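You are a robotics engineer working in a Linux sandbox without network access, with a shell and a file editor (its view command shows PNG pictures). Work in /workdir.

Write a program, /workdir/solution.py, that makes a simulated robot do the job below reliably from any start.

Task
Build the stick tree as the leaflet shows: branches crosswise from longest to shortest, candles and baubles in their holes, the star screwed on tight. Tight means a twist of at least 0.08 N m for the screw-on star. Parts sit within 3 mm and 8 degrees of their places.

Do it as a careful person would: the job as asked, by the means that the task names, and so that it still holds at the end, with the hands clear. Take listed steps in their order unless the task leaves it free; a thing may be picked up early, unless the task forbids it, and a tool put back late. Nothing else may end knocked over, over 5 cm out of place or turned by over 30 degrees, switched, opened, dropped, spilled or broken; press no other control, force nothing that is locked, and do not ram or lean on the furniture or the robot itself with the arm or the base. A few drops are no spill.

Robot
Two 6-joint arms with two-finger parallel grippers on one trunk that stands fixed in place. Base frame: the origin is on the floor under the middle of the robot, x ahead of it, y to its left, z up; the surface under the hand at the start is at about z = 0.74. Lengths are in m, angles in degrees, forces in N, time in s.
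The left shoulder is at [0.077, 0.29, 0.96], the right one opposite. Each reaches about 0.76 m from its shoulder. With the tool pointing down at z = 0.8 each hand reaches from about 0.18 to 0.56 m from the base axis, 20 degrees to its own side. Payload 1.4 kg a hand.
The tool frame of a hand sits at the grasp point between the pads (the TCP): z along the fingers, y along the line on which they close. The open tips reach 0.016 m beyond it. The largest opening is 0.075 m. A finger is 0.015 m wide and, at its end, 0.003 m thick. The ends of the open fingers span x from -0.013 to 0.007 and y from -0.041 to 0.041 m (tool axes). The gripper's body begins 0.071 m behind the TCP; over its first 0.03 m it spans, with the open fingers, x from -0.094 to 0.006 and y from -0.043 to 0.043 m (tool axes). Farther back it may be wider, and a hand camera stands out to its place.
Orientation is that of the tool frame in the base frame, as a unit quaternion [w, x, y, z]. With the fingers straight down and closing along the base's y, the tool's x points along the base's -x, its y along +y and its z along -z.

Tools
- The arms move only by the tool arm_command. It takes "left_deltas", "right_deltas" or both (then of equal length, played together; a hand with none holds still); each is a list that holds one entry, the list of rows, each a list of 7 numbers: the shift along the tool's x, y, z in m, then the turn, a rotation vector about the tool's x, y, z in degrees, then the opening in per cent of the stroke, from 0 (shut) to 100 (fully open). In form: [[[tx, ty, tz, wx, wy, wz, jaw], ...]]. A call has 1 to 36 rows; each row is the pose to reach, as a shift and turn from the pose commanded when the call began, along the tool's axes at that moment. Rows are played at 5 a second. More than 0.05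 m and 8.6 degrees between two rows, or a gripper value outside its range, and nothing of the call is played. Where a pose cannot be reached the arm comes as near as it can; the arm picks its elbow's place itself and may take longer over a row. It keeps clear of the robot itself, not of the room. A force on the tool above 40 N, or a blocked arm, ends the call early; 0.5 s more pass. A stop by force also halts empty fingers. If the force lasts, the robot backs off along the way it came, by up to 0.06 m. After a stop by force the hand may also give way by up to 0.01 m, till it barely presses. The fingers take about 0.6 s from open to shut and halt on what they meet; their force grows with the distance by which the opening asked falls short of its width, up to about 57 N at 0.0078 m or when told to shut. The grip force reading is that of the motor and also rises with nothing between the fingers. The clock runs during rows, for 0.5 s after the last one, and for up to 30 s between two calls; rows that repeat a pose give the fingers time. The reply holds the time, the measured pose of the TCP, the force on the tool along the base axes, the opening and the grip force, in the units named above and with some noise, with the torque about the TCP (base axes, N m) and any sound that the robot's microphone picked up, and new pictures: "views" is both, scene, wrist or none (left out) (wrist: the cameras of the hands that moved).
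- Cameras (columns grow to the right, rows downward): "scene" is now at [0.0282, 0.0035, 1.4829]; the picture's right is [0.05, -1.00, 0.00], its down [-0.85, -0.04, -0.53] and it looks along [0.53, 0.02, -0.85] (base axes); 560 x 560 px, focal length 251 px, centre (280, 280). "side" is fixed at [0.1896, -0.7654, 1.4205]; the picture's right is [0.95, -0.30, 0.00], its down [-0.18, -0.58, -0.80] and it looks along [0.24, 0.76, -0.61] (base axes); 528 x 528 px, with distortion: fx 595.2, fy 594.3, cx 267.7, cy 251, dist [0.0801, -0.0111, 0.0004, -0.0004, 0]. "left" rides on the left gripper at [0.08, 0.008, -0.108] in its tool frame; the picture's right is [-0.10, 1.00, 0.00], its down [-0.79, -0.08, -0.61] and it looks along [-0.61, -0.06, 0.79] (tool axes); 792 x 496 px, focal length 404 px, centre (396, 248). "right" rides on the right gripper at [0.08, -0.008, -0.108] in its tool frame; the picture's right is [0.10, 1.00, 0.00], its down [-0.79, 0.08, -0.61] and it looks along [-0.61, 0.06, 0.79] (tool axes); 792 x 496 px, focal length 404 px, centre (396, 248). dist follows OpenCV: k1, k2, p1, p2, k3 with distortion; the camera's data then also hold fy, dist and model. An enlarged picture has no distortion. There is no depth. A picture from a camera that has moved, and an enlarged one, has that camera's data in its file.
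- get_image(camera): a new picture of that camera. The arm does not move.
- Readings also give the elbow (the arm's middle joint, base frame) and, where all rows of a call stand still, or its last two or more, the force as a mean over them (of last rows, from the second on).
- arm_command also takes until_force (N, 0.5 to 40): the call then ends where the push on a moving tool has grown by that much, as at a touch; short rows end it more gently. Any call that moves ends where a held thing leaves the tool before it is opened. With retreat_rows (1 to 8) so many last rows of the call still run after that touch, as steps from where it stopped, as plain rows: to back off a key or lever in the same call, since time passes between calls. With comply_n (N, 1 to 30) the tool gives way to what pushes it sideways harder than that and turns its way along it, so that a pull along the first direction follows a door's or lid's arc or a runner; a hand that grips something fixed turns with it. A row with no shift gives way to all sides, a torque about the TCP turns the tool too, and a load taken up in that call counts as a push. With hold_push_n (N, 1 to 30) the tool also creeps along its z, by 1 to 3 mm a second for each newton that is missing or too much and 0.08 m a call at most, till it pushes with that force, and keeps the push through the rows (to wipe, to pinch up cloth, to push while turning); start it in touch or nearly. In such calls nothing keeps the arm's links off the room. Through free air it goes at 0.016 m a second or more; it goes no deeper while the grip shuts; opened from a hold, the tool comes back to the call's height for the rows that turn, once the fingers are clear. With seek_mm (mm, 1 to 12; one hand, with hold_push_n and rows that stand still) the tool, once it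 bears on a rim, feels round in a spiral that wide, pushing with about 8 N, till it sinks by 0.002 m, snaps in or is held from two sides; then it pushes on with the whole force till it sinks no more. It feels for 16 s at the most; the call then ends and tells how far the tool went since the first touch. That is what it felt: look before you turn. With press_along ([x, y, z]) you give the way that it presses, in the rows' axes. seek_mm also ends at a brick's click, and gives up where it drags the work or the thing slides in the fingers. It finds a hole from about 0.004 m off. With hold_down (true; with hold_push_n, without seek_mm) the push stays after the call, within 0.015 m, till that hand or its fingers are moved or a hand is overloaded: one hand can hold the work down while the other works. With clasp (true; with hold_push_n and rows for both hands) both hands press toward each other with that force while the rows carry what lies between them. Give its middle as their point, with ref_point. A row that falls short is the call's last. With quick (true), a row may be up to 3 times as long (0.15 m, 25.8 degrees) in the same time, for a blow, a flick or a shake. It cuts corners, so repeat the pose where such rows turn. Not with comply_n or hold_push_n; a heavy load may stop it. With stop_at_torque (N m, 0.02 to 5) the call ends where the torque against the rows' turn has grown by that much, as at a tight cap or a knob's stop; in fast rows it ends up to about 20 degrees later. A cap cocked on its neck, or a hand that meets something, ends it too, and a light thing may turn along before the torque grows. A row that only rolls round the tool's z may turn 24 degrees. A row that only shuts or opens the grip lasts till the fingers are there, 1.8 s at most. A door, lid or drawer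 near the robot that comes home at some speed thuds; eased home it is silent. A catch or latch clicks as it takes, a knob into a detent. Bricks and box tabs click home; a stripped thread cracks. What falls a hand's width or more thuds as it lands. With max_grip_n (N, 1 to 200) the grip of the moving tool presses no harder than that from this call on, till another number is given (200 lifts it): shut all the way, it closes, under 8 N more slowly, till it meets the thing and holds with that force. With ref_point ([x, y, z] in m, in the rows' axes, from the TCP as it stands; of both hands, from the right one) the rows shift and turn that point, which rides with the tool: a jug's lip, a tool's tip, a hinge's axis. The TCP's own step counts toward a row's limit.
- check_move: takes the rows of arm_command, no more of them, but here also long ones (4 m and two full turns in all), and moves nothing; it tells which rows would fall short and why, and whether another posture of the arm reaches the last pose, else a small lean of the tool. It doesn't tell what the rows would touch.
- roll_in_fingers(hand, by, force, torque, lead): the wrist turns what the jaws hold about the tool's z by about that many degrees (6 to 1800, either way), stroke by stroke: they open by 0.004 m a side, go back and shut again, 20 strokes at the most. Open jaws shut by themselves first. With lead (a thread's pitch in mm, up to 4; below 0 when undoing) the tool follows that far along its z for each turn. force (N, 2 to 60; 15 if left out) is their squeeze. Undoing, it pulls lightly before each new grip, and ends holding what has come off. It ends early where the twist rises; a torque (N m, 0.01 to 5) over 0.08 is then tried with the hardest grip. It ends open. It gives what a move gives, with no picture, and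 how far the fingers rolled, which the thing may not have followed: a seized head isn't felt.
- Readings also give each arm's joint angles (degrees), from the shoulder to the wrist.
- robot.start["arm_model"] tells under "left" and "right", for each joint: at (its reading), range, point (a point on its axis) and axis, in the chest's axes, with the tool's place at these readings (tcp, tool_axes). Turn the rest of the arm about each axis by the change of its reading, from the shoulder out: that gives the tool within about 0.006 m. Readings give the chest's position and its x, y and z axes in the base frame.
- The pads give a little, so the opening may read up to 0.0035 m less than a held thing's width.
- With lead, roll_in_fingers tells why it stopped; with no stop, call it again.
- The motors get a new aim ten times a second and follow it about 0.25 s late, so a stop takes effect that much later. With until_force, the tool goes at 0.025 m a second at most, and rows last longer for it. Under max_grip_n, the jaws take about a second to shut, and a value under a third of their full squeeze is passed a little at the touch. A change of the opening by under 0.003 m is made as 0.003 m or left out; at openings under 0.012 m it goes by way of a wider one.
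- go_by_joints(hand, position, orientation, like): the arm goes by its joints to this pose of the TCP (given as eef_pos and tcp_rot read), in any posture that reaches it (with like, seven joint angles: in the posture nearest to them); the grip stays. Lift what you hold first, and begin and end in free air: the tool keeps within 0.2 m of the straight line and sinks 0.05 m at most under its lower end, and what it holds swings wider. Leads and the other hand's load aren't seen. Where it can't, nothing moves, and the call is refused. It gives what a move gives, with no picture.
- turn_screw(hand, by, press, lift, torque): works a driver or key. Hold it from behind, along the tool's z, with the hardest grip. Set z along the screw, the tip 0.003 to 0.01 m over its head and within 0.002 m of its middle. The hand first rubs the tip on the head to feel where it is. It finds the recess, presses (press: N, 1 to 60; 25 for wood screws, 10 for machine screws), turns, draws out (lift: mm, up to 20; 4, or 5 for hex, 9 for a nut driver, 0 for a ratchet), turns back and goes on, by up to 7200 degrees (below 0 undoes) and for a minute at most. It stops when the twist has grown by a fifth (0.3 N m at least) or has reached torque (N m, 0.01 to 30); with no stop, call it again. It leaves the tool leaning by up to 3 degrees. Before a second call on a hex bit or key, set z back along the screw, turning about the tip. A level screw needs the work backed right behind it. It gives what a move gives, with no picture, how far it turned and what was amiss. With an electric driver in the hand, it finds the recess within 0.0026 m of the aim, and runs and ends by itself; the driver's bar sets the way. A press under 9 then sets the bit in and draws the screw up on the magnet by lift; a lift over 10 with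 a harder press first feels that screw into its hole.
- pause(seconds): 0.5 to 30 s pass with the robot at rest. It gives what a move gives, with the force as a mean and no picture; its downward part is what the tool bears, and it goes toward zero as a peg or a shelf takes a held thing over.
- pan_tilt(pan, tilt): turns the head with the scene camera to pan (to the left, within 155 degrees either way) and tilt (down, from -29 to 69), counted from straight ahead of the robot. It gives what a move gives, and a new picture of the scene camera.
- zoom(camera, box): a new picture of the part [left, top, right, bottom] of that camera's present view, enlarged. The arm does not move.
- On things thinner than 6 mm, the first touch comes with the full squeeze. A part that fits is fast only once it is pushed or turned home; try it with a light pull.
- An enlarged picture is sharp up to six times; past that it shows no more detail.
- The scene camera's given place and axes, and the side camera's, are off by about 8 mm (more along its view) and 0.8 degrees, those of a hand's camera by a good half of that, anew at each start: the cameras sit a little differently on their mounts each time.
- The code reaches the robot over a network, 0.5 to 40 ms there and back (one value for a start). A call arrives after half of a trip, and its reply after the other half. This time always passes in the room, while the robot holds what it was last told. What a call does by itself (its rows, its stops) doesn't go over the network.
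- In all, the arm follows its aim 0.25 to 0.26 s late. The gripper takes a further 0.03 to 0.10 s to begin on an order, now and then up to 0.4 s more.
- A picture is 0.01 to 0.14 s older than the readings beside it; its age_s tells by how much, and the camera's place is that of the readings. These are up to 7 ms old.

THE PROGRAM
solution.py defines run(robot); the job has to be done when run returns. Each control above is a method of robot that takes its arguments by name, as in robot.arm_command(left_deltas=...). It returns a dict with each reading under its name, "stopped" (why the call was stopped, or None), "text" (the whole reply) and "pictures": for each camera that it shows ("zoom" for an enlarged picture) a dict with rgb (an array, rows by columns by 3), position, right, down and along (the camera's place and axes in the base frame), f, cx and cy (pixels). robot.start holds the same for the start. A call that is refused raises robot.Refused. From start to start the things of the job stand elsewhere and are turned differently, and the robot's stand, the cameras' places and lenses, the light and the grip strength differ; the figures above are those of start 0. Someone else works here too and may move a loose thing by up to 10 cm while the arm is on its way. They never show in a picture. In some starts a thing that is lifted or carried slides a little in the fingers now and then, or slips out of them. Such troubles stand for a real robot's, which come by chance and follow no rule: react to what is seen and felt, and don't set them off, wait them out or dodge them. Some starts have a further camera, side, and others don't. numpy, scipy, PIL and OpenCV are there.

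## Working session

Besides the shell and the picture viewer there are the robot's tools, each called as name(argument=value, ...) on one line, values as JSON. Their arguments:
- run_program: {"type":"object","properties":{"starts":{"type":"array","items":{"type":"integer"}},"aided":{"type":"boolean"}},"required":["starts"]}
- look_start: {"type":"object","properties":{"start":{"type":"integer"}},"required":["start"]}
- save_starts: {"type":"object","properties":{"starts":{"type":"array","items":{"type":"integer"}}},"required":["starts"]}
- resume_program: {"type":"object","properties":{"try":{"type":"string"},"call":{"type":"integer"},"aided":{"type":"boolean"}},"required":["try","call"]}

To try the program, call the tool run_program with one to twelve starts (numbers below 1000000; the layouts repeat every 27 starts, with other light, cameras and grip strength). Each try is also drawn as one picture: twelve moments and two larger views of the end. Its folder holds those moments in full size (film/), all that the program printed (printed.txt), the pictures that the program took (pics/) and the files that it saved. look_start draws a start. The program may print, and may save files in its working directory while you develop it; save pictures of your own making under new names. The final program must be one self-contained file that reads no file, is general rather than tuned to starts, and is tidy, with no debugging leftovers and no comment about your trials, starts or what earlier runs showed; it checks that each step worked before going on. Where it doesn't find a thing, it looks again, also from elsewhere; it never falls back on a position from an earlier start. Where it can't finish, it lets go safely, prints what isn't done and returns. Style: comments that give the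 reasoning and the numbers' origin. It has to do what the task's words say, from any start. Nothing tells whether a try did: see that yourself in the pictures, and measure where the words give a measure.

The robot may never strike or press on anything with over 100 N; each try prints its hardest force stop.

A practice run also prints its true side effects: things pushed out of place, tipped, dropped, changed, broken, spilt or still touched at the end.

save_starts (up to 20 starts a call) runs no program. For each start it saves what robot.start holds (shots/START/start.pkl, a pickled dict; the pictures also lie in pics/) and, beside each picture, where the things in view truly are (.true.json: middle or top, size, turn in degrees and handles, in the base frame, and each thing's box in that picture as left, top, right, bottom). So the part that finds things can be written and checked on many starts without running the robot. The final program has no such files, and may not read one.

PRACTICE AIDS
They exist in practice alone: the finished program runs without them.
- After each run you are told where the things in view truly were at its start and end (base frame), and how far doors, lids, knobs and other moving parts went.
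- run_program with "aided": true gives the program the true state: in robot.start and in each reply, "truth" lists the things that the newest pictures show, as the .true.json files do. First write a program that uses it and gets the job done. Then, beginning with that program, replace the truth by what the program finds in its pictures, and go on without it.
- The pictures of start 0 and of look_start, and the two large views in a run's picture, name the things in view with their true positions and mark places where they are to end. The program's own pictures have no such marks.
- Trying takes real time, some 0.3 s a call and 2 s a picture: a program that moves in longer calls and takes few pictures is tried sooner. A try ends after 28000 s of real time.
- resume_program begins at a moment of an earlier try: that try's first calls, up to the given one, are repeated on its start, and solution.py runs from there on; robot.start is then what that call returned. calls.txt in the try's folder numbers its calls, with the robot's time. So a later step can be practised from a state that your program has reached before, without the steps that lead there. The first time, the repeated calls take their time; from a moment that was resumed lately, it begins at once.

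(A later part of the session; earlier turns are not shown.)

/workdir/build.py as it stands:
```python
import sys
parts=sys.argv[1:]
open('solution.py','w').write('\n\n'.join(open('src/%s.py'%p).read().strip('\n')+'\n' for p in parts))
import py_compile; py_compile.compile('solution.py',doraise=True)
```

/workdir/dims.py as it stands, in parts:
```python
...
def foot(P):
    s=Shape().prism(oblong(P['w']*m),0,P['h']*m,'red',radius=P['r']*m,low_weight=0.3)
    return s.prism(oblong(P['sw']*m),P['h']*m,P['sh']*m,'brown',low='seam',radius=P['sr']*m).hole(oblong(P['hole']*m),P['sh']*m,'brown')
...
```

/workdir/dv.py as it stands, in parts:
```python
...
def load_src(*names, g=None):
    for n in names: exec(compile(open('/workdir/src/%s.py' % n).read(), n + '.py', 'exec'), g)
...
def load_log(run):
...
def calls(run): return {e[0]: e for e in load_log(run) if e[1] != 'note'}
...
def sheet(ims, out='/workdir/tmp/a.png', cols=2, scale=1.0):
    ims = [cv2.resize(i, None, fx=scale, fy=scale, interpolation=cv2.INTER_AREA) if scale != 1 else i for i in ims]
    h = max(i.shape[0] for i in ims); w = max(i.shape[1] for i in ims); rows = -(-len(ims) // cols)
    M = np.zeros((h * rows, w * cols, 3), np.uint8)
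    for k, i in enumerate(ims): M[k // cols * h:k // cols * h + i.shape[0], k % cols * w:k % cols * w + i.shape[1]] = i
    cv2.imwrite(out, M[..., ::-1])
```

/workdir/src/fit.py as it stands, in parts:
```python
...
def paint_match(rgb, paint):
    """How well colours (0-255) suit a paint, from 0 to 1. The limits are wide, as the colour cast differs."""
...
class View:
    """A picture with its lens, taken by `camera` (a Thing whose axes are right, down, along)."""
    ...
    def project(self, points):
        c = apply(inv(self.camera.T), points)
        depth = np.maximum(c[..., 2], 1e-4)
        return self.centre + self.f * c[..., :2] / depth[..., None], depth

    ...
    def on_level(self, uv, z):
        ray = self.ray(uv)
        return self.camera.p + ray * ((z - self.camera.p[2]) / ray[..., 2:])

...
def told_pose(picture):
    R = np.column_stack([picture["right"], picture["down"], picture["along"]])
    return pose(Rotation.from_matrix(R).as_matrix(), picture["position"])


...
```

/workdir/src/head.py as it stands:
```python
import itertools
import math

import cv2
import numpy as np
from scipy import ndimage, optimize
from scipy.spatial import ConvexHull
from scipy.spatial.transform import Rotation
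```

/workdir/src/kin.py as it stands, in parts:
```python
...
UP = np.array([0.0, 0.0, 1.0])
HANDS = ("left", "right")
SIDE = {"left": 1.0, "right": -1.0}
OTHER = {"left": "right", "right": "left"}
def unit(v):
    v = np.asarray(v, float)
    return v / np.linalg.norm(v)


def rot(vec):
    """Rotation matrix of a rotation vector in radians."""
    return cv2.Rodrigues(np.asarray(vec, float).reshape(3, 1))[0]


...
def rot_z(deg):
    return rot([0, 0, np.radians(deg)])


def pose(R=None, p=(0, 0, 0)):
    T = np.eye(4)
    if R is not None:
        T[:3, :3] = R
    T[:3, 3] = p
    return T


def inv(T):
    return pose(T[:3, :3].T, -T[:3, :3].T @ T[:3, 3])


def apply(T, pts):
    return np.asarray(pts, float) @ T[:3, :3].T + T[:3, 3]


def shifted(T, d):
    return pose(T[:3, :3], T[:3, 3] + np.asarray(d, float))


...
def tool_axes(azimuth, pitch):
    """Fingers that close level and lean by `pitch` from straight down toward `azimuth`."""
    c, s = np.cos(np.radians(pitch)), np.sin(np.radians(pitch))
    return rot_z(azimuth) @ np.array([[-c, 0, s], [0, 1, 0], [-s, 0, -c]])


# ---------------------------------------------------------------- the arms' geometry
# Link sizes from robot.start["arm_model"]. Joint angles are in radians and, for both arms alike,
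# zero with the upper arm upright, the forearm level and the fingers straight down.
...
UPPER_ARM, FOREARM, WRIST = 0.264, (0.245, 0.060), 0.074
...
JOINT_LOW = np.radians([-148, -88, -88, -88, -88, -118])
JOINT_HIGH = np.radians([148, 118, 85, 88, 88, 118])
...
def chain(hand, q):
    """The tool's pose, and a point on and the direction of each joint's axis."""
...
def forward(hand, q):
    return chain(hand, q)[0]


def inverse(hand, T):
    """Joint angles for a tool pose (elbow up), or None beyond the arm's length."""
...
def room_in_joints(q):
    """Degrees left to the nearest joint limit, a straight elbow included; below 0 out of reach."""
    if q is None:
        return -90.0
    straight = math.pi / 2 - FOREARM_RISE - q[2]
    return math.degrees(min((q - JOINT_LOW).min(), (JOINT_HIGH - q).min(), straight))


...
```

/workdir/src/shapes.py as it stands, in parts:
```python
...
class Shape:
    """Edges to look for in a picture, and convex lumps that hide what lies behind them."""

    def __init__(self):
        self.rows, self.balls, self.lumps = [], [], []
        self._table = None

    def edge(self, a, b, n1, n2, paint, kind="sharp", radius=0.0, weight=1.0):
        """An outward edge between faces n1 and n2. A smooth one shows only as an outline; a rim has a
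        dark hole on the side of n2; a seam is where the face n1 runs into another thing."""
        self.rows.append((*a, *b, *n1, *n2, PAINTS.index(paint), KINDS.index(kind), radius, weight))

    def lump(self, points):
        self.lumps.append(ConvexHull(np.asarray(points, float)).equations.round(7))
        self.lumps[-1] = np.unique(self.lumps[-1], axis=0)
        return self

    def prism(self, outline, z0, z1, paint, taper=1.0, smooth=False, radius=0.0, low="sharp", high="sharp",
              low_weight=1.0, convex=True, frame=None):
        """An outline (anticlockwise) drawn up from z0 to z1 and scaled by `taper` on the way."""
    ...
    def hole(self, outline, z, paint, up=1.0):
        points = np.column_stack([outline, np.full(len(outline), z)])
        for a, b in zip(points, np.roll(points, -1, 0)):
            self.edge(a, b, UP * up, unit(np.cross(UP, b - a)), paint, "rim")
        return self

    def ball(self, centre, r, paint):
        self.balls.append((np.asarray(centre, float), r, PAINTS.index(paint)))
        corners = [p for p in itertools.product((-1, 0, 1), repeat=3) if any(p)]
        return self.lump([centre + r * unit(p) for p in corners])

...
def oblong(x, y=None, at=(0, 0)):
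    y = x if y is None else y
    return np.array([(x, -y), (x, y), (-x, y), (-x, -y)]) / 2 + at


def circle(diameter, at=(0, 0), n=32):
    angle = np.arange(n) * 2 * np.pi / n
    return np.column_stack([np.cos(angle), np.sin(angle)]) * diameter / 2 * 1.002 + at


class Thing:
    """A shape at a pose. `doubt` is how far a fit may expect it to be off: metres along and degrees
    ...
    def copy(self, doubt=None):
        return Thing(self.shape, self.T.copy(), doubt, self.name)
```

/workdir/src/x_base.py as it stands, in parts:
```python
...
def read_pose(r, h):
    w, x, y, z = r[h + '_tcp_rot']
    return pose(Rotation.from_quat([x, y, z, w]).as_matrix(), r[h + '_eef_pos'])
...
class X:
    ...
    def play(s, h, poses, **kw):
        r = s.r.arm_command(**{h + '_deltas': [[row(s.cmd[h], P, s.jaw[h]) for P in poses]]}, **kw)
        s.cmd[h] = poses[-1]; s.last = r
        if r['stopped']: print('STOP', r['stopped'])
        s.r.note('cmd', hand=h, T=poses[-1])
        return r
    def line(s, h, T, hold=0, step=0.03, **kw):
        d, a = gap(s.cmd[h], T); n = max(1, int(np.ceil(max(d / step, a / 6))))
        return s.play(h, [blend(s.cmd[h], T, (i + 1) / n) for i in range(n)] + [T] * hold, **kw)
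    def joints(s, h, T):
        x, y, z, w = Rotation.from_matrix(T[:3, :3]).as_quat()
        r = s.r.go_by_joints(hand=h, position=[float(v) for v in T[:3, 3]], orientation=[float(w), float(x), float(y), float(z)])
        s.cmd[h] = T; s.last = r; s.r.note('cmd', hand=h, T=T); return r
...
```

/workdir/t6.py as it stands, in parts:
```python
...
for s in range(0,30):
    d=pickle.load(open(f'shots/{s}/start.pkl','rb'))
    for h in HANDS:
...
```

```bash
cd /workdir && cat > src/parts.py <<'E'
# ---------------------------------------------------------------- the kit
# Sizes are measured from enlarged pictures of the parts. Each part's z is its upright direction.

BRANCH_LENGTHS = (0.250, 0.225, 0.200, 0.175, 0.150, 0.125, 0.100, 0.075)
BRANCH_WIDTH, BRANCH_HEIGHT, SQUARE_HOLE = 0.028, 0.020, 0.013
ORNAMENT_ON = {0: "candle", 1: "candle", 4: "bauble", 5: "bauble"}  # by the branch's level, as on the leaflet
ROUND_HOLE, HOLE_FROM_END = 0.00655, 0.011
SOCKET_TOP, BOARD_HEIGHT = 0.060, 0.009
ROD_WIDTH, ROD_SHAFT, ROD_NECK, ROD_LENGTH = 0.012, 0.196, 0.200, 0.210
STEM_WIDTH, STEM_LENGTH = 0.006, 0.013
CANDLE_WIDTH, CANDLE_TOP, FLAME_TOP = 0.013, 0.0485, 0.064
BALL_RADIUS, BALL_CENTRE = 0.0095, 0.0217
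STAR_OUTER, STAR_INNER, STAR_THICKNESS, STAR_CENTRE, SLEEVE_WIDTH = 0.030, 0.0135, 0.012, 0.034, 0.015
RACK_HEIGHT = 0.015


def foot_shape():
    s = Shape().prism(oblong(0.114), 0, 0.020, "red", radius=0.003, low_weight=0.3)
    s.prism(oblong(0.0378), 0.020, SOCKET_TOP, "brown", low="seam", radius=0.0003)
    s.hole(oblong(0.0131), SOCKET_TOP, "brown")
    return s.box((0.114, 0.114), 0, 0.020).box((0.0378, 0.0378), 0.020, SOCKET_TOP)


def block_shape(x, y, height, holes=()):
    s = Shape().prism(oblong(x, y), 0, height, "brown", low_weight=0.3).box((x, y), 0, height)
    for at in holes:
        s.hole(circle(ROUND_HOLE, (0, at)), height, "brown")
    return s


def rod_shape():
    s = Shape().prism(oblong(ROD_WIDTH), 0, ROD_SHAFT, "wood")
    s.prism(oblong(ROD_WIDTH), ROD_SHAFT, ROD_NECK, "wood", taper=0.75, low=None)
    s.prism(circle(0.006), ROD_NECK, ROD_LENGTH, "brass", smooth=True, low=None)
    return s.box((ROD_WIDTH, ROD_WIDTH), 0, ROD_NECK).post(0.006, ROD_NECK, ROD_LENGTH)


def branch_shape(level):
    length = BRANCH_LENGTHS[level]
    s = Shape().prism(oblong(length, BRANCH_WIDTH), -BRANCH_HEIGHT / 2, BRANCH_HEIGHT / 2, "green", radius=0.0004)
    for up in (1, -1):
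        s.hole(oblong(SQUARE_HOLE), up * BRANCH_HEIGHT / 2, "green", up)
    for end in (-1, 1) if level in ORNAMENT_ON else ():
        s.hole(circle(ROUND_HOLE, (end * (length / 2 - HOLE_FROM_END), 0)), BRANCH_HEIGHT / 2, "green")
    return s.box((length, BRANCH_WIDTH), -BRANCH_HEIGHT / 2, BRANCH_HEIGHT / 2)


def stem_shape():
    return Shape().prism(circle(STEM_WIDTH), 0, STEM_LENGTH, "wood", smooth=True, high=None).post(STEM_WIDTH, 0, STEM_LENGTH)


def candle_shape():
    s = stem_shape().prism(circle(CANDLE_WIDTH), STEM_LENGTH, CANDLE_TOP, "white", smooth=True)
    s.prism(circle(0.0045), CANDLE_TOP, 0.054, "flame", taper=1.5, smooth=True, low=None, high=None)
    s.prism(circle(0.0068), 0.054, FLAME_TOP, "flame", taper=0.25, smooth=True, low=None, high=None)
    return s.post(CANDLE_WIDTH, STEM_LENGTH, CANDLE_TOP).post(0.007, CANDLE_TOP, FLAME_TOP)


def bauble_shape():
    s = stem_shape().ball((0, 0, BALL_CENTRE), BALL_RADIUS, "red")
    return s.post(2 * BALL_RADIUS, BALL_CENTRE - BALL_RADIUS, BALL_CENTRE + BALL_RADIUS)


def star_shape():
    """The star stands in its x-z plane, on the mouth of its sleeve."""
    angle = np.radians(90 + 36 * np.arange(10))
    outline = np.column_stack([np.cos(angle), np.sin(angle)]) * np.tile([STAR_OUTER, STAR_INNER], 5)[:, None]
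    frame, half = pose(rot([np.pi / 2, 0, 0]), (0, 0, STAR_CENTRE)), STAR_THICKNESS / 2
    s = Shape().prism(outline, -half, half, "yellow", convex=False, frame=frame)
    for i in range(0, 10, 2):
        s.lump(apply(frame, [(*outline[j % 10], z) for j in (i - 1, i, i + 1, i + 5) for z in (-half, half)]))
        arm = frame @ pose(rot_z(np.degrees(angle[i])))
        s.box((0.018, 0.014), -half, half, (0.009, 0), arm).box((0.011, 0.006), -half, half, (0.0235, 0), arm)
    s.prism(circle(SLEEVE_WIDTH), 0, 0.020, "brass", smooth=True, high=None)
    return s.post(SLEEVE_WIDTH, 0, 0.024)


SHAPES = {"rod": rod_shape(), "candle": candle_shape(), "bauble": bauble_shape(), "star": star_shape()}
SHAPES.update({f"branch {i + 1}": branch_shape(i) for i in range(len(BRANCH_LENGTHS))})


def fixtures(foot):
    """The foot and what is built round it, from the foot's pose (its underside's middle, on the board)."""
    def at(x, y, z=0.0):
        return foot @ pose(None, (x, y, z))

    rack = block_shape(0.027, 0.205, RACK_HEIGHT, (-0.0825, -0.0275, 0.0275, 0.0825))
    board = Shape().prism(oblong(0.319, 0.800), -BOARD_HEIGHT, 0, "wood", low=None).box((0.319, 0.800), -0.03, 0)
    return [Thing(foot_shape(), at(0, 0), name="foot"),
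            Thing(block_shape(0.032, 0.036, 0.0295), at(0.125, 0.075), name="holder"),
            Thing(rack, at(0.1235, 0.2475), name="rack"), Thing(rack, at(0.1235, -0.2475), name="rack"),
            Thing(board, at(-0.0105, 0), name="board")]


def surroundings(foot):
    """What the arms have to keep off besides the kit: the table, the peg, the leaflet, the tray and the walls."""
    s = Shape().box((1.2, 3.0), -0.3, -BOARD_HEIGHT, (0.385, 0)).post(0.006, -0.003, 0.009, (0.123, -0.075))
    s.box((0.25, 0.46), 0, 0.12, (0.39, 0.197)).box((0.2, 0.46), 0, 0.28, (0.43, 0.197))
    s.box((0.13, 0.11), -0.02, 0.02, (0.25, -0.185))
    s.box((0.2, 3.0), 0, 1.0, (0.57, 0)).box((3.0, 0.2), -0.5, 1.0, (0, 0.75))
    return Thing(s, foot.copy(), name="room")


def robot_stand():
    """The plate that the arms stand on, and the post of the head."""
    s = Shape().box((0.26, 0.86), 0.82, 0.895, (0.035, 0)).post(0.09, 0.85, 1.6).post(0.2, 1.4, 1.62, (0.02, 0))
    return Thing(s, np.eye(4), name="stand")
E
python3 - <<'E'
import re
s=open('/workdir/src/shapes.py').read()
s=s.replace('''    """Edges to look for in a picture, and convex lumps that hide what lies behind them."""

    def __init__(self):
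        self.rows, self.balls, self.lumps = [], [], []
        self._table = None
''','''    """Edges to look for in a picture, convex lumps that hide what lies behind them, and solids to keep off."""

    def __init__(self):
        self.rows, self.balls, self.lumps, self.solids = [], [], [], []
        self.beads = np.zeros((0, 4))
        self._table = None

    def box(self, size, z0, z1, at=(0, 0), frame=None, radius=0.0):
        """A solid box whose edges are rounded by `radius`. Small ones are also filled with beads (x, y, z,
        radius), which stand for the thing while a hand moves it."""
        T = (np.eye(4) if frame is None else frame) @ pose(None, (*at, (z0 + z1) / 2))
        half = np.array([*size, z1 - z0]) / 2
        self.solids.append((T, np.maximum(half - radius, 0), radius))
        if half.max() < 0.15:
            r = radius or min(half.min(), 0.005)
            lines = [np.linspace(r - h, h - r, 1 + int(np.ceil((h - r) / max(r, 0.006) - 1e-6))) for h in half]
            beads = apply(T, list(itertools.product(*lines)))
            self.beads = np.vstack([self.beads, np.column_stack([beads, np.full(len(beads), r)])])
        return self

    def post(self, width, z0, z1, at=(0, 0)):
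        return self.box((width, width), z0, z1, at, radius=min(width, z1 - z0) / 2)
''')
s=s.replace('''            self.edge(a, b, UP * up, unit(np.cross(UP, b - a)), paint, "rim")''','''            self.edge(a, b, UP * up, unit(np.cross(UP, b - a)), paint, "rim")''')
open('/workdir/src/shapes.py','w').write(s)
E
cat > src/body.py <<'E'
# ---------------------------------------------------------------- room for the arms
# An arm is a string of beads (x, y, z, radius), measured from pictures that one hand took of the other.

FULL_OPENING = 0.075


def finger_beads():
    """One finger with its pad at y = 0. Rows: tool z, least and most x, thickness."""
    rows = ((0.0142, -0.009, 0.005, 0.0036), (0.009, -0.014, 0.0055, 0.004), (0.003, -0.019, 0.006, 0.0046),
            (-0.003, -0.024, 0.006, 0.0056), (-0.010, -0.030, 0.0065, 0.0075), (-0.019, -0.037, 0.007, 0.011),
            (-0.030, -0.050, 0.008, 0.015), (-0.046, -0.096, 0.009, 0.021))
    return np.array([(x, t / 2, z, t / 2) for z, low, high, t in rows
                     for x in np.linspace(low + t / 2, high - t / 2, int((high - low) / max(t, 0.0055)) + 1)])


def palm_beads(hand):
    beads = [(x, y, -0.070, 0.015) for x in np.linspace(-0.083, -0.011, 4) for y in np.linspace(-0.033, 0.033, 4)]
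    beads += [(-0.044, 0, z, 0.033) for z in (-0.1, -0.125, -0.15, -0.175)] + [(-0.078, 0, -0.1, 0.02)]
    beads += [(x, 0.004 * SIDE[hand], -0.118, 0.013) for x in np.linspace(0, 0.06, 5)]
    return np.array(beads + [(0.083, 0.008 * SIDE[hand], -0.115, 0.019)])


FINGER = finger_beads()
PALM = {hand: palm_beads(hand) for hand in HANDS}


def moved_beads(T, beads):
    return np.column_stack([beads[:, :3] @ T[:3, :3].T + T[:3, 3], beads[:, 3]])


def hand_beads(hand, opening):
    """Both fingers and the gripper's body, in the tool's frame."""
    finger = FINGER + (0, opening / 2, 0, 0)
    return np.vstack([finger, finger * (1, -1, 1, 1), PALM[hand]])


def link_weights():
    """The links' beads as mixtures of shoulder, elbow, forearm's root, wrist, hand's root and the motor that
    stands out from there, with their radii."""
    spans = ((0, 1, 6, 0.042), (1, 2, 2, 0.05), (2, 3, 7, 0.04), (3, 4, 2, 0.045), (4, 5, 3, 0.036))
    rows = [(np.eye(6)[a] * (1 - s) + np.eye(6)[b] * s, r) for a, b, n, r in spans for s in np.linspace(0, 1, n)]
    return np.array([w for w, _ in rows[1:]]), np.array([r for _, r in rows[1:]])


LINK_MIX, LINK_RADII = link_weights()


def arm_beads(hand, q, carried):
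    """The whole arm at joint angles q; `carried` are the beads that ride in the tool's frame."""
    T, points, axes = chain(hand, q)
    root = points[2] + rot(axes[1] * (q[1] - q[2]))[:, 2] * FOREARM[1]
    knots = np.array([points[1], points[2], root, points[3], points[4], points[4] + 0.068 * axes[4]])
    return np.vstack([np.column_stack([LINK_MIX @ knots, LINK_RADII]), moved_beads(T, carried)])


class Solids:
    """Things to keep off, and the beads of another arm, for quick measures of the gap to them."""

    def __init__(self, things, beads=None):
        rows = [(inv(t.T @ T), half, radius) for t in things for T, half, radius in t.shape.solids]
        self.turn = np.hstack([T[:3, :3].T for T, _, _ in rows])
        self.shift = np.hstack([T[:3, 3] for T, _, _ in rows])
        self.half, self.radius = np.hstack([half for _, half, _ in rows]), np.array([r for _, _, r in rows])
        self.beads = beads

    def gaps(self, beads):
        """For each bead, the distance to the nearest solid; below 0 inside one."""
        out = abs(beads[:, :3] @ self.turn + self.shift) - self.half
        x, y, z = out[:, 0::3], out[:, 1::3], out[:, 2::3]
        far = np.sqrt(np.maximum(x, 0) ** 2 + np.maximum(y, 0) ** 2 + np.maximum(z, 0) ** 2)
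        far = (far + np.minimum(np.maximum(np.maximum(x, y), z), 0) - self.radius).min(1)
        if self.beads is not None:
            far = np.minimum(far, (cdist(beads[:, :3], self.beads[:, :3]) - self.beads[:, 3]).min(1))
        return far - beads[:, 3]

    def gap(self, beads):
        return float(self.gaps(beads).min())


class Cover:
    """Beads as something that hides what lies behind them from a camera."""

    def __init__(self, beads, margin=0.0015):
        self.beads, self.margin, self.T, self.shape = beads, margin, np.eye(4), self

    def hides(self, eye, points, margin):
        centres = self.beads[:, :3] - eye
        apart = np.linalg.norm(centres, axis=1)
        keep = apart > self.beads[:, 3] + 0.03  # a hand's camera is not hidden by its own mount
        sight = points - eye
        length = np.linalg.norm(sight, axis=1, keepdims=True)
        along = sight / length @ centres[keep].T
        reach = np.clip(along, 0, length)
        return (apart[keep] ** 2 - 2 * along * reach + reach ** 2 < (self.beads[keep, 3] + margin) ** 2).any(1)


def find_way(start, goal, beads_at, solids, margin, rng):
    """Joint angles from start to goal whose straight links keep `margin` from the solids, or None.
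    Two trees grow toward each other, from near the direct line outward; then corners are cut."""
    ends = [(q, beads_at(q), solids.gap(beads_at(q))) for q in (start, goal)]

    def room(q):
        """The gap beyond what is asked. An end that lies closer than the margin has to be left at a slope."""
        beads = beads_at(q)
        need = min([margin] + [g - 0.003 + 0.2 * abs(beads - b).max() for _, b, g in ends])
        if room_in_joints(q) < 1:
            return -1.0
        return solids.gap(beads) - need

    def reach(a, b):
        """The share of the way from a to b that is free."""
        length, s = max(abs(b - a) @ (0.6, 0.6, 0.5, 0.3, 0.25, 0.15), 1e-6), 0.0
        step = 0.004
        while s < 1:
            ahead = min(1.0, s + step / length)
            spare = room(a + ahead * (b - a))
            if spare < 0:
                return s
            s, step = ahead, max(0.006, spare)
        return 1.0

    if reach(start, goal) == 1:
        return [start, goal]
    trees = [[[start]], [[goal]]]
    for attempt in range(600):
        aim = start + rng.random() * (goal - start) + rng.normal(size=6) * min(0.15 + attempt / 150, 0.9)
        aim[1] -= 0.1
        ways = []
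        for tree in trees if attempt % 2 else trees[::-1]:
            near = min(tree, key=lambda way: abs(way[-1] - aim).sum())
            share = reach(near[-1], aim)
            if share < 0.15:
                break
            aim = near[-1] + (share if share == 1 else 0.8 * share) * (aim - near[-1])
            tree.append(near + [aim])
            ways.append(tree[-1])
        if len(ways) == 2 and np.allclose(ways[0][-1], ways[1][-1]):
            first, second = ways if attempt % 2 else ways[::-1]
            way = first + second[-2::-1]
            for _ in range(25):
                i, j = np.sort(rng.integers(0, len(way) - 1, 2))
                a, b = (way[k] + rng.choice([0, rng.random(), 1]) * (way[k + 1] - way[k]) for k in (i, j))
                if i < j and reach(a, b) == 1:
                    way = way[:i + 1] + [a, b] + way[j + 1:]
                    way = [q for k, q in enumerate(way) if k == 0 or abs(q - way[k - 1]).max() > 1e-9]
            return way
    return None
E
sed -i 's/from scipy.spatial import ConvexHull/from scipy.spatial import ConvexHull\nfrom scipy.spatial.distance import cdist/' src/head.py
cat > t10.py <<'E'
from dv import *
load_src('head','kin','shapes','fit','parts','body','x_base',g=globals())
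import time
C=calls('005'); n=max(C); print([(k,C[k][1]) for k in C if k>32])
T,BT=pickle.load(open('tmp/s0.pkl','rb'))
def beads_on(im,v,B,sc):
    uv,d=v.project(B[:,:3])
    for p,z,r in zip(uv,d,B[:,3]):
        if z>0.05: cv2.circle(im,tuple(int(x) for x in (p+0.5)*sc),int(r*v.f/z*sc),(255,0,0),1)
ims=[]
for k,cam in ((34,'scene'),(34,'right'),(n,'right'),(0,'scene')):
    r=C[k][3]; p=r['pictures'][cam]; v=View(p,Thing(None,T if cam=='scene' else told_pose(p)))
    im=(255*(v.rgb/255.)**0.6).astype(np.uint8).copy()
    if 'left_eef_pos' not in r: r=C[k-1][3]
    for h in HANDS:
        if h==cam: continue
        beads_on(im,v,arm_beads(h,inverse(h,read_pose(r,h)),hand_beads(h,r[h+'_gripper_width'])),1)
    ims.append(im)
sheet(ims,scale=0.85)
F=pose(None,[0.449,0,0.749]); S=Solids(fixtures(F)+[surroundings(F),robot_stand()]+[Thing(SHAPES['branch %d'%(i+1)],T) for i,T in enumerate(BT)],arm_beads('right',np.zeros(6),hand_beads('right',0.07)))
hb=hand_beads('left',0.07); t=time.time()
for i in range(300): S.gap(arm_beads('left',np.zeros(6),hb))
print((time.time()-t)/300,len(hb),{k:len(s.beads) for k,s in SHAPES.items()})
E
python3 t10.py
```

```text
[(33, 'arm_command'), (34, 'arm_command'), (35, 'arm_command'), (36, 'arm_command'), (37, 'get_image')]
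0.00021171251932779948 101 {'rod': 70, 'candle': 7, 'bauble': 3, 'star': 62, 'branch 1': 126, 'branch 2': 114, 'branch 3': 102, 'branch 4': 90, 'branch 5': 78, 'branch 6': 66, 'branch 7': 54, 'branch 8': 42}
```

View /workdir/tmp/a.png

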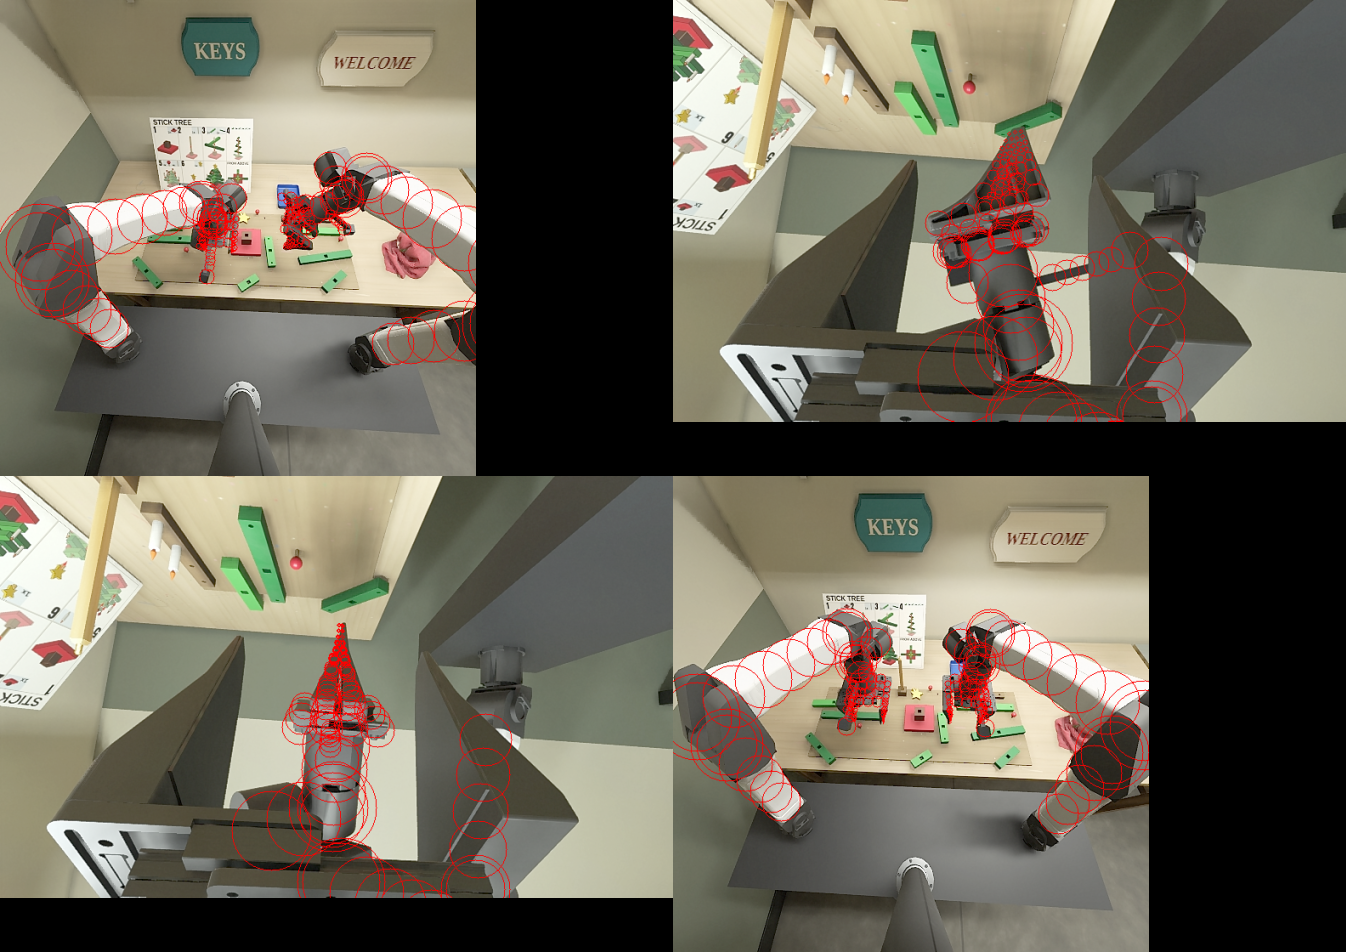

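```bash
cd /workdir && cat > src/x3.py <<'E'
def rough_foot(pic):
    v = View(pic, Thing(None, told_pose(pic)))
    m = (paint_match(v.soft, 'red') > 0.5).astype(np.uint8)
    n, lab, st, cen = cv2.connectedComponentsWithStats(cv2.morphologyEx(m, cv2.MORPH_CLOSE, np.ones((5, 5))))
    best = None
    for i in range(1, n):
        p = v.on_level(cen[i], 0.769)
        if 0.25 < p[0] < 0.6 and abs(p[1]) < 0.22 and (best is None or st[i, 4] > best[0]): best = (st[i, 4], p)
    return v, best[1]
def follow(x, h, way, hold=3, **kw):
    qs = []
    for a, b in zip(way, way[1:]):
        n = int(np.ceil(max(abs(b - a) @ (0.5, 0.5, 0.4, 0.2, 0.17, 0.1) / 0.045, np.degrees(abs(b - a).sum()) / 8, 1)))
        qs += [a + (b - a) * (i + 1) / n for i in range(n)]
    P = [forward(h, q) for q in qs + [qs[-1]] * hold]
    while len(P) > 36: x.play(h, P[:30]); P = P[30:]
    return x.play(h, P, **kw)
def run(robot):
    x = X(robot); rng = np.random.default_rng(int(robot.start['left_eef_pos'][0] * 1e4))
    for h in HANDS:
        x.joints(h, shifted(x.cmd[h], [-0.01, 0, 0.01]))
        x.line(h, pose(tool_axes(0, 0), [0.26, 0.42 * SIDE[h], 1.0]), step=0.045)
    x.r.pan_tilt(pan=0, tilt=58)
    pic = x.r.get_image(camera='scene')['pictures']['scene']
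    v, p = rough_foot(pic); print('foot', p, pic['f'])
    uv = v.project([(a, p[1] + b, 0.75) for a in (p[0] - 0.24, p[0] + 0.24) for b in (-0.5, 0.5)])[0]
    lo, hi = np.floor(uv.min(0)).astype(int), np.ceil(uv.max(0)).astype(int); print(lo, hi)
    S = 160
    top = int((lo[1] + hi[1] - S) // 2)
    for left in np.linspace(max(lo[0], 0), min(hi[0], 560) - S, int(np.ceil((hi[0] - lo[0] - 10) / (S - 10)))).astype(int):
        x.r.zoom(camera='scene', box=[int(left), top, int(left) + S, top + S])
    F = pose(None, (p[0], p[1], 0.749))
    keep = Thing(Shape().box((0.6, 1.3), 0, 0.07).post(0.03, 0, 0.22, (0.125, 0.075)), F)
    for h in HANDS:
        o = OTHER[h]; home = inverse(h, x.cmd[h])
        solids = Solids([keep, surroundings(F), robot_stand()], arm_beads(o, inverse(o, x.cmd[o]), hand_beads(o, 0.075)))
        hb = hand_beads(h, 0.075); at = lambda q: arm_beads(h, q, hb)
        cam = inv(read_pose(robot.start, h)) @ told_pose(robot.start['pictures'][h])
        k = 0
        while k < N_POSES:
            q = rng.uniform(JOINT_LOW, JOINT_HIGH); q[0] = SIDE[h] * rng.uniform(-1.3, 0.5)
            if room_in_joints(q) < 5: continue
            C = forward(h, q) @ cam
            if C[2, 2] > -0.35: continue
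            d = (0.76 - C[2, 3]) / C[2, 2]; g = C[:3, 3] + d * C[:3, 2] - p
            if not (0.18 < d < 0.42 and -0.1 < g[0] < 0.15 and abs(g[1]) < 0.3): continue
            if forward(h, q)[2, 2] > -0.2 or solids.gap(at(q)) < 0.03: continue
            way = find_way(inverse(h, x.cmd[h]), q, at, solids, 0.03, rng)
            if way is None: print('no way'); continue
            follow(x, h, way, views='wrist'); k += 1
        follow(x, h, find_way(inverse(h, x.cmd[h]), home, at, solids, 0.03, rng))
N_POSES = 24
E
python3 build.py head kin shapes fit parts body devlog x_base x3
```

```text
(no output)
```

run_program(starts=[0,1,2,4], aided=true)

```text
start 0: the program ran to its end; ended at 334 s after 85 calls; force stops 2, the hardest at 51 N; side effects: tree board is still touched; tree stand is still touched; picture: runs/006_start0/film.png
truly, at the start (base frame, m): square trunk rod middle [0.574, 0.075, 0.855], turned -90.0 degrees; tree branch middle [0.449, 0.262, 0.759], turned -90.0 degrees; tree branch middle [0.509, -0.262, 0.759], turned -90.0 degrees; tree branch middle [0.394, -0.296, 0.759], turned 101.0 degrees; tree branch middle [0.505, 0.351, 0.759], turned -88.0 degrees; tree branch middle [0.308, 0.357, 0.759], turned -131.0 degrees; tree branch middle [0.41, -0.091, 0.759], turned 5.0 degrees; tree branch middle [0.3, -0.312, 0.759], turned -50.0 degrees; tree branch middle [0.282, -0.012, 0.759], turned -54.0 degrees; wooden candle middle [0.572, 0.165, 0.783], turned -90.0 degrees; wooden candle middle [0.572, -0.165, 0.783], turned -90.0 degrees; wooden candle middle [0.572, 0.22, 0.783], turned -90.0 degrees; wooden candle middle [0.572, -0.22, 0.783], turned -90.0 degrees; wooden bauble middle [0.593, -0.043,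 0.764], turned -40.0 degrees; wooden bauble middle [0.603, -0.222, 0.755], turned 79.0 degrees; wooden bauble middle [0.4, 0.227, 0.764], turned 155.0 degrees
truly, at the end (base frame, m): square trunk rod middle [0.569, 0.071, 0.855], turned -90.0 degrees; tree branch middle [0.458, 0.264, 0.759], turned -85.0 degrees; tree branch middle [0.518, -0.283, 0.759], turned -101.0 degrees; tree branch middle [0.385, -0.392, 0.759], turned 165.0 degrees; tree branch middle [0.502, 0.384, 0.759], turned -80.0 degrees; tree branch middle [0.307, 0.358, 0.759], turned -131.0 degrees; tree branch middle [0.317, -0.324, 0.759], turned -31.0 degrees; tree branch middle [0.258, -0.353, 0.755], turned -71.0 degrees; tree branch middle [0.275, -0.019, 0.758], turned -36.0 degrees; wooden candle middle [0.572, 0.166, 0.783], turned -78.0 degrees; wooden candle middle [0.572, -0.164, 0.783], turned -90.0 degrees; wooden candle middle [0.571, 0.222, 0.783], turned -57.0 degrees; wooden candle middle [0.573, -0.219, 0.783], turned -103.0 degrees; wooden bauble middle [0.593, -0.042, 0.764], turned -40.0 degrees; wooden bauble middle [0.603, -0.222, 0.755], turned 79.0 degrees; wooden bauble middle [0.471, -0.365, 0.764], turned -105.0 degrees
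foot [ 0.4495 -0.0093  0.769 ] 251.0
[107 235] [458 363]
STOP stopped in row 14 (right hand): the force on the tool passed its limit at 40 N (the readings are from after the stop); the commanded pose is now the measured one
STOP stopped in row 20 (right hand): the force on the tool passed its limit at 51 N (the readings are from after the stop); the commanded pose is now the measured one

start 1: the program ran to its end; ended at 342 s after 77 calls; force stops 0; side effects: fair tee is still touched; picture: runs/006_start1/film.png
truly, at the start (base frame, m): square trunk rod middle [0.574, 0.075, 0.855], turned -90.0 degrees; tree branch middle [0.443, 0.39, 0.759], turned -3.0 degrees; tree branch middle [0.509, -0.262, 0.759], turned -90.0 degrees; tree branch middle [0.417, -0.302, 0.759], turned -110.0 degrees; tree branch middle [0.509, 0.262, 0.759], turned -90.0 degrees; tree branch middle [0.318, 0.266, 0.759], turned 100.0 degrees; tree branch middle [0.286, -0.019, 0.759], turned -122.0 degrees; tree branch middle [0.309, -0.202, 0.759], turned -104.0 degrees; tree branch middle [0.402, 0.208, 0.759], turned 94.0 degrees; wooden candle middle [0.572, 0.165, 0.783], turned -90.0 degrees; wooden candle middle [0.572, -0.165, 0.783], turned -90.0 degrees; wooden candle middle [0.572, 0.22, 0.783], turned -90.0 degrees; wooden candle middle [0.572, -0.22, 0.783], turned -90.0 degrees; wooden bauble middle [0.448, 0.231, 0.764], turned -134.0 degrees; wooden bauble middle [0.572, -0.275, 0.766], turned -90.0 degrees; wooden bauble middle [0.349, 0.152, 0.764], turned 174.0 degrees
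truly, at the end (base frame, m): square trunk rod middle [0.574, 0.075, 0.855], turned -90.0 degrees; tree branch middle [0.443, 0.39, 0.759], turned -3.0 degrees; tree branch middle [0.509, -0.262, 0.759], turned -90.0 degrees; tree branch middle [0.417, -0.302, 0.759], turned -110.0 degrees; tree branch middle [0.509, 0.262, 0.759], turned -90.0 degrees; tree branch middle [0.318, 0.266, 0.759], turned 100.0 degrees; tree branch middle [0.286, -0.019, 0.759], turned -122.0 degrees; tree branch middle [0.309, -0.202, 0.759], turned -104.0 degrees; tree branch middle [0.401, 0.207, 0.759], turned 94.0 degrees; wooden candle middle [0.572, 0.165, 0.783], turned -90.0 degrees; wooden candle middle [0.572, -0.165, 0.783], turned -90.0 degrees; wooden candle middle [0.572, 0.22, 0.783], turned -90.0 degrees; wooden candle middle [0.572, -0.22, 0.783], turned -90.0 degrees; wooden bauble middle [0.448, 0.231, 0.764], turned -134.0 degrees; wooden bauble middle [0.572, -0.275, 0.766], turned -90.0 degrees; wooden bauble middle [0.349, 0.152, 0.764], turned 174.0 degrees
foot [0.4432 0.0068 0.769 ] 218.9
[124 241] [431 354]

start 2: the program ran to its end; ended at 346 s after 75 calls; force stops 0; side effects: none; picture: runs/006_start2/film.png
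truly, at the start (base frame, m): square trunk rod middle [0.574, 0.125, 0.855], turned -90.0 degrees; tree branch middle [0.362, 0.426, 0.759], turned -95.0 degrees; tree branch middle [0.534, -0.24, 0.759], turned -90.0 degrees; tree branch middle [0.389, -0.212, 0.759], turned -90.0 degrees; tree branch middle [0.515, 0.238, 0.759], turned 79.0 degrees; tree branch middle [0.281, 0.393, 0.759], turned -105.0 degrees; tree branch middle [0.449, -0.212, 0.759], turned -90.0 degrees; tree branch middle [0.306, 0.067, 0.759], turned 61.0 degrees; tree branch middle [0.515, 0.445, 0.759], turned -177.0 degrees; wooden candle middle [0.572, 0.215, 0.783], turned -90.0 degrees; wooden candle middle [0.572, -0.115, 0.783], turned -90.0 degrees; wooden candle middle [0.572, 0.27, 0.783], turned -90.0 degrees; wooden candle middle [0.572, -0.17, 0.783], turned -90.0 degrees; wooden bauble middle [0.542, 0.404, 0.757], turned 66.0 degrees; wooden bauble middle [0.61, -0.18, 0.755], turned -12.0 degrees; wooden bauble middle [0.38, 0.218, 0.764], turned -91.0 degrees
truly, at the end (base frame, m): square trunk rod middle [0.574, 0.125, 0.855], turned -90.0 degrees; tree branch middle [0.362, 0.426, 0.759], turned -95.0 degrees; tree branch middle [0.534, -0.24, 0.759], turned -90.0 degrees; tree branch middle [0.389, -0.212, 0.759], turned -90.0 degrees; tree branch middle [0.515, 0.238, 0.759], turned 79.0 degrees; tree branch middle [0.281, 0.393, 0.759], turned -105.0 degrees; tree branch middle [0.449, -0.212, 0.759], turned -90.0 degrees; tree branch middle [0.306, 0.067, 0.759], turned 61.0 degrees; tree branch middle [0.515, 0.445, 0.759], turned -177.0 degrees; wooden candle middle [0.572, 0.215, 0.783], turned -90.0 degrees; wooden candle middle [0.572, -0.115, 0.783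], turned -90.0 degrees; wooden candle middle [0.572, 0.27, 0.783], turned -90.0 degrees; wooden candle middle [0.572, -0.17, 0.783], turned -90.0 degrees; wooden bauble middle [0.542, 0.404, 0.757], turned 66.0 degrees; wooden bauble middle [0.61, -0.18, 0.755], turned -12.0 degrees; wooden bauble middle [0.38, 0.218, 0.764], turned -91.0 degrees
foot [0.4402 0.0427 0.769 ] 229.7
[104 240] [427 358]

start 4: the program ran to its end; ended at 366 s after 84 calls; force stops 0; side effects: none; picture: runs/006_start4/film.png
truly, at the start (base frame, m): square trunk rod middle [0.574, 0.125, 0.855], turned -90.0 degrees; tree branch middle [0.449, 0.312, 0.759], turned -90.0 degrees; tree branch middle [0.525, -0.16, 0.759], turned 83.0 degrees; tree branch middle [0.433, -0.21, 0.759], turned -107.0 degrees; tree branch middle [0.366, 0.369, 0.759], turned 77.0 degrees; tree branch middle [0.29, 0.124, 0.759], turned -54.0 degrees; tree branch middle [0.313, -0.149, 0.759], turned -88.0 degrees; tree branch middle [0.264, -0.014, 0.755], turned -85.0 degrees; tree branch middle [0.485, 0.138, 0.759], turned -178.0 degrees; wooden candle middle [0.572, 0.215, 0.783], turned -90.0 degrees; wooden candle middle [0.572, -0.115, 0.783], turned -90.0 degrees; wooden candle middle [0.572, 0.27, 0.783], turned -90.0 degrees; wooden candle middle [0.572, -0.17, 0.783], turned -90.0 degrees; wooden bauble middle [0.501, 0.2, 0.764], turned -147.0 degrees; wooden bauble middle [0.604, -0.163, 0.755], turned 72.0 degrees; wooden bauble middle [0.547, 0.167, 0.764], turned -171.0 degrees
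truly, at the end (base frame, m): square trunk rod middle [0.574, 0.125, 0.855], turned -90.0 degrees; tree branch middle [0.449, 0.312, 0.759], turned -90.0 degrees; tree branch middle [0.525, -0.16, 0.759], turned 83.0 degrees; tree branch middle [0.433, -0.21, 0.759], turned -107.0 degrees; tree branch middle [0.366, 0.369, 0.759], turned 77.0 degrees; tree branch middle [0.286, 0.142, 0.759], turned -58.0 degrees; tree branch middle [0.313, -0.149, 0.759], turned -88.0 degrees; tree branch middle [0.264, -0.014, 0.755], turned -85.0 degrees; tree branch middle [0.485, 0.138, 0.759], turned -178.0 degrees; wooden candle middle [0.572, 0.215, 0.783], turned -90.0 degrees; wooden candle middle [0.572, -0.115, 0.783], turned -90.0 degrees; wooden candle middle [0.572, 0.27, 0.783], turned -90.0 degrees; wooden candle middle [0.572, -0.17, 0.783], turned -90.0 degrees; wooden bauble middle [0.501, 0.2, 0.764], turned -147.0 degrees; wooden bauble middle [0.604, -0.163, 0.755], turned 72.0 degrees; wooden bauble middle [0.547, 0.167, 0.764], turned -171.0 degrees
foot [0.4342 0.0487 0.769 ] 274.5
[ 67 233] [455 376]
```

```bash
cd /workdir && ls runs; for d in runs/*_start[0124]; do echo $d $(stat -c '%w %y' $d/log.pkl $d/film.png 2>/dev/null| cut -c12-19,48-55); done; cat > t9.py <<'E'
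from dv import *
load_src('head','kin','x_base',g=globals())
for d in sorted(glob.glob('runs/006*')):
    L=load_log(d); print(d); shown=0
    for e in L:
        if e[1]=='note':
            h=e[2]['hand']; r=last[3]; g=gap(e[2]['T'],read_pose(r,h))
            extra=[l for l in r['text'].split('\n') if not l.startswith(('left_','right_','time_s','chest','head pan','left joints','right joints'))]
            if (extra or (g[0]>0.02 and r.get('pictures'))) and shown<4: shown+=1; print(e[0],h,np.round(g,3),np.degrees(inverse(h,e[2]['T'])).round(),np.degrees(inverse(h,read_pose(r,h))).round(),extra)
        else: last=e
E
python3 t9.py | cut -c1-420
```

```text
003_start0
004_start0
005_start0
006_start0
006_start1
006_start2
006_start4
runs/003_start0 19:06:4600:00:00
runs/004_start0 21:07:4021:08:55 21:09:0100:00:00
runs/005_start0 21:10:0621:10:55 21:11:0000:00:00
runs/006_start0 21:50:1122:03:54 22:04:5700:00:00
runs/006_start1 21:50:0522:03:36 22:04:4400:00:00
runs/006_start2 21:50:1221:55:13 21:55:2500:00:00
runs/006_start4 21:50:1121:58:36 21:58:4900:00:00
runs/006_start0
20 left [ 0.041 22.65 ] [-51.  41.  27.  12.  35.   9.] [-49.  34.  16.  -3.  26.  21.] ['left hand out of reach, approached as far as the arm can: row 6 (row 6: joint 4 at its end (1 is at the shoulder); short by 0.008 m and 4.0 degrees)']
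22 left [ 0.041 19.837] [-43.  21. -14. -56. -12.   6.] [-42.  19. -25. -81. -10.  20.] []
23 left [ 0.073 19.709] [ 10.   5. -30. -53. -37.  53.] [  13.    2.  -64. -102.  -45.   74.] []
24 left [ 0.081 19.612] [ 11.  43.  33.  -5. -33. 107.] [ 20.  27. -15. -44. -48. 112.] []
runs/006_start1
11 left [ 0.105 35.49 ] [-57.  59.  40.  18.  27.  27.] [-61.  58.  44.  -3.  30.  43.] ['left hand out of reach, approached as far as the arm can: row 5 (row 5: joint 4 at its end (1 is at the shoulder); short by 0.014 m and 5.0 degrees)']
12 left [ 0.124 34.32 ] [ 10.  41.  27.  24. -25.  29.] [ 10.  27. -23. -29. -51.  21.] []
13 left [ 0.122 34.944] [ 12.  20. -13. -41. -22.  13.] [   7.   26.  -53. -122.  -41.   41.] []
14 left [ 0.133 33.655] [ -6.  31.  15.   5. -14. -27.] [ -8.  13. -34. -55. -36. -17.] []
runs/006_start2
10 left [ 0.186 40.899] [-10.  57.  65.  15.   4. -49.] [ 14.  18.  14.  -5.   1. -33.] ['left hand out of reach, approached as far as the arm can: row 12 (row 12: joint 4 at its end (1 is at the shoulder); short by 0.007 m and 1.0 degrees)']
12 left [ 0.175 39.596] [-35.  29.  -3. -49. -30.  82.] [-18.  15. -12. -58. -19. 102.] []
13 left [ 0.112 55.328] [-53.  47.  27. -11.  29.   6.] [-31.  42.  32.  -6.  21.  38.] ['left hand out of reach, approached as far as the arm can: row 27 (row 27: joint 4 at its end (1 is at the shoulder); short by 0.005 m and 4.0 degrees)']
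14 left [ 0.099 72.61 ] [-56.  50.  31.  -4.  39.  -6.] [-31.  43.  32.  -6.  21.  37.] ['left hand out of reach, approached as far as the arm can: row 1 (row 1: joint 4 at its end (1 is at the shoulder); short by 0.004 m and 2.0 degrees)']
runs/006_start4
10 left [0.109 8.98 ] [-28.  42.  38.   3.  20.  17.] [-11.  28.  21.  -3.  14.   3.] ['left hand out of reach, approached as far as the arm can: row 22 (row 22: joint 4 at its end (1 is at the shoulder); short by 0.012 m and 1.0 degrees)']
11 left [0.109 9.147] [-65.  71.  71.  11.  34.  47.] [-57.  33.  19. -10.  28.  42.] []
12 left [ 0.046 29.894] [-17.  43.  23.  -2. -34.  34.] [-23.  36.  20.  -3.  -8.  29.] ['left hand out of reach, approached as far as the arm can: row 19 (row 19: joint 4 at its end (1 is at the shoulder); short by 0.007 m and 3.0 degrees)']
13 left [ 0.04  54.801] [ -7.  39.   9.  -4. -57.  31.] [-21.  35.  19.  -3. -11.  29.] ['left hand out of reach, approached as far as the arm can: row 2 (row 2: joint 4 at its end (1 is at the shoulder); short by 0.006 m and 3.0 degrees)']
```

```bash
cd /workdir && cat > t9.py <<'E'
from dv import *
load_src('head','kin','x_base',g=globals())
for s in (0,5):
    d=pickle.load(open(f'shots/{s}/start.pkl','rb'))
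    for h in HANDS:
        m=d['arm_model'][h]; q=np.degrees(inverse(h,read_pose(d,h))); T,P,A=chain(h,np.radians(q))
        print(h,q.round(1))
        for j,a in zip(m['joints'],A): 
            sg=np.sign(np.dot(j['axis'],a)); k=list(m['joints']).index(j)
            print('  ',j, sg, sorted((q[k]+sg*(np.array(j['range'])-j['at'])).round(1)))
E
python3 t9.py | cut -c1-220; grep -n "stop\|reach" -i runs/006_start2/calls.txt | head -3
```

```text
left [-29.2  12.5   1.8 -11.1  -0.7  28.9]Traceback (most recent call last):
  File "/workdir/t9.py", line 8, in <module>
    for j,a in zip(m['joints'],A):
                   ~^^^^^^^^^^
KeyError: 'joints'
```

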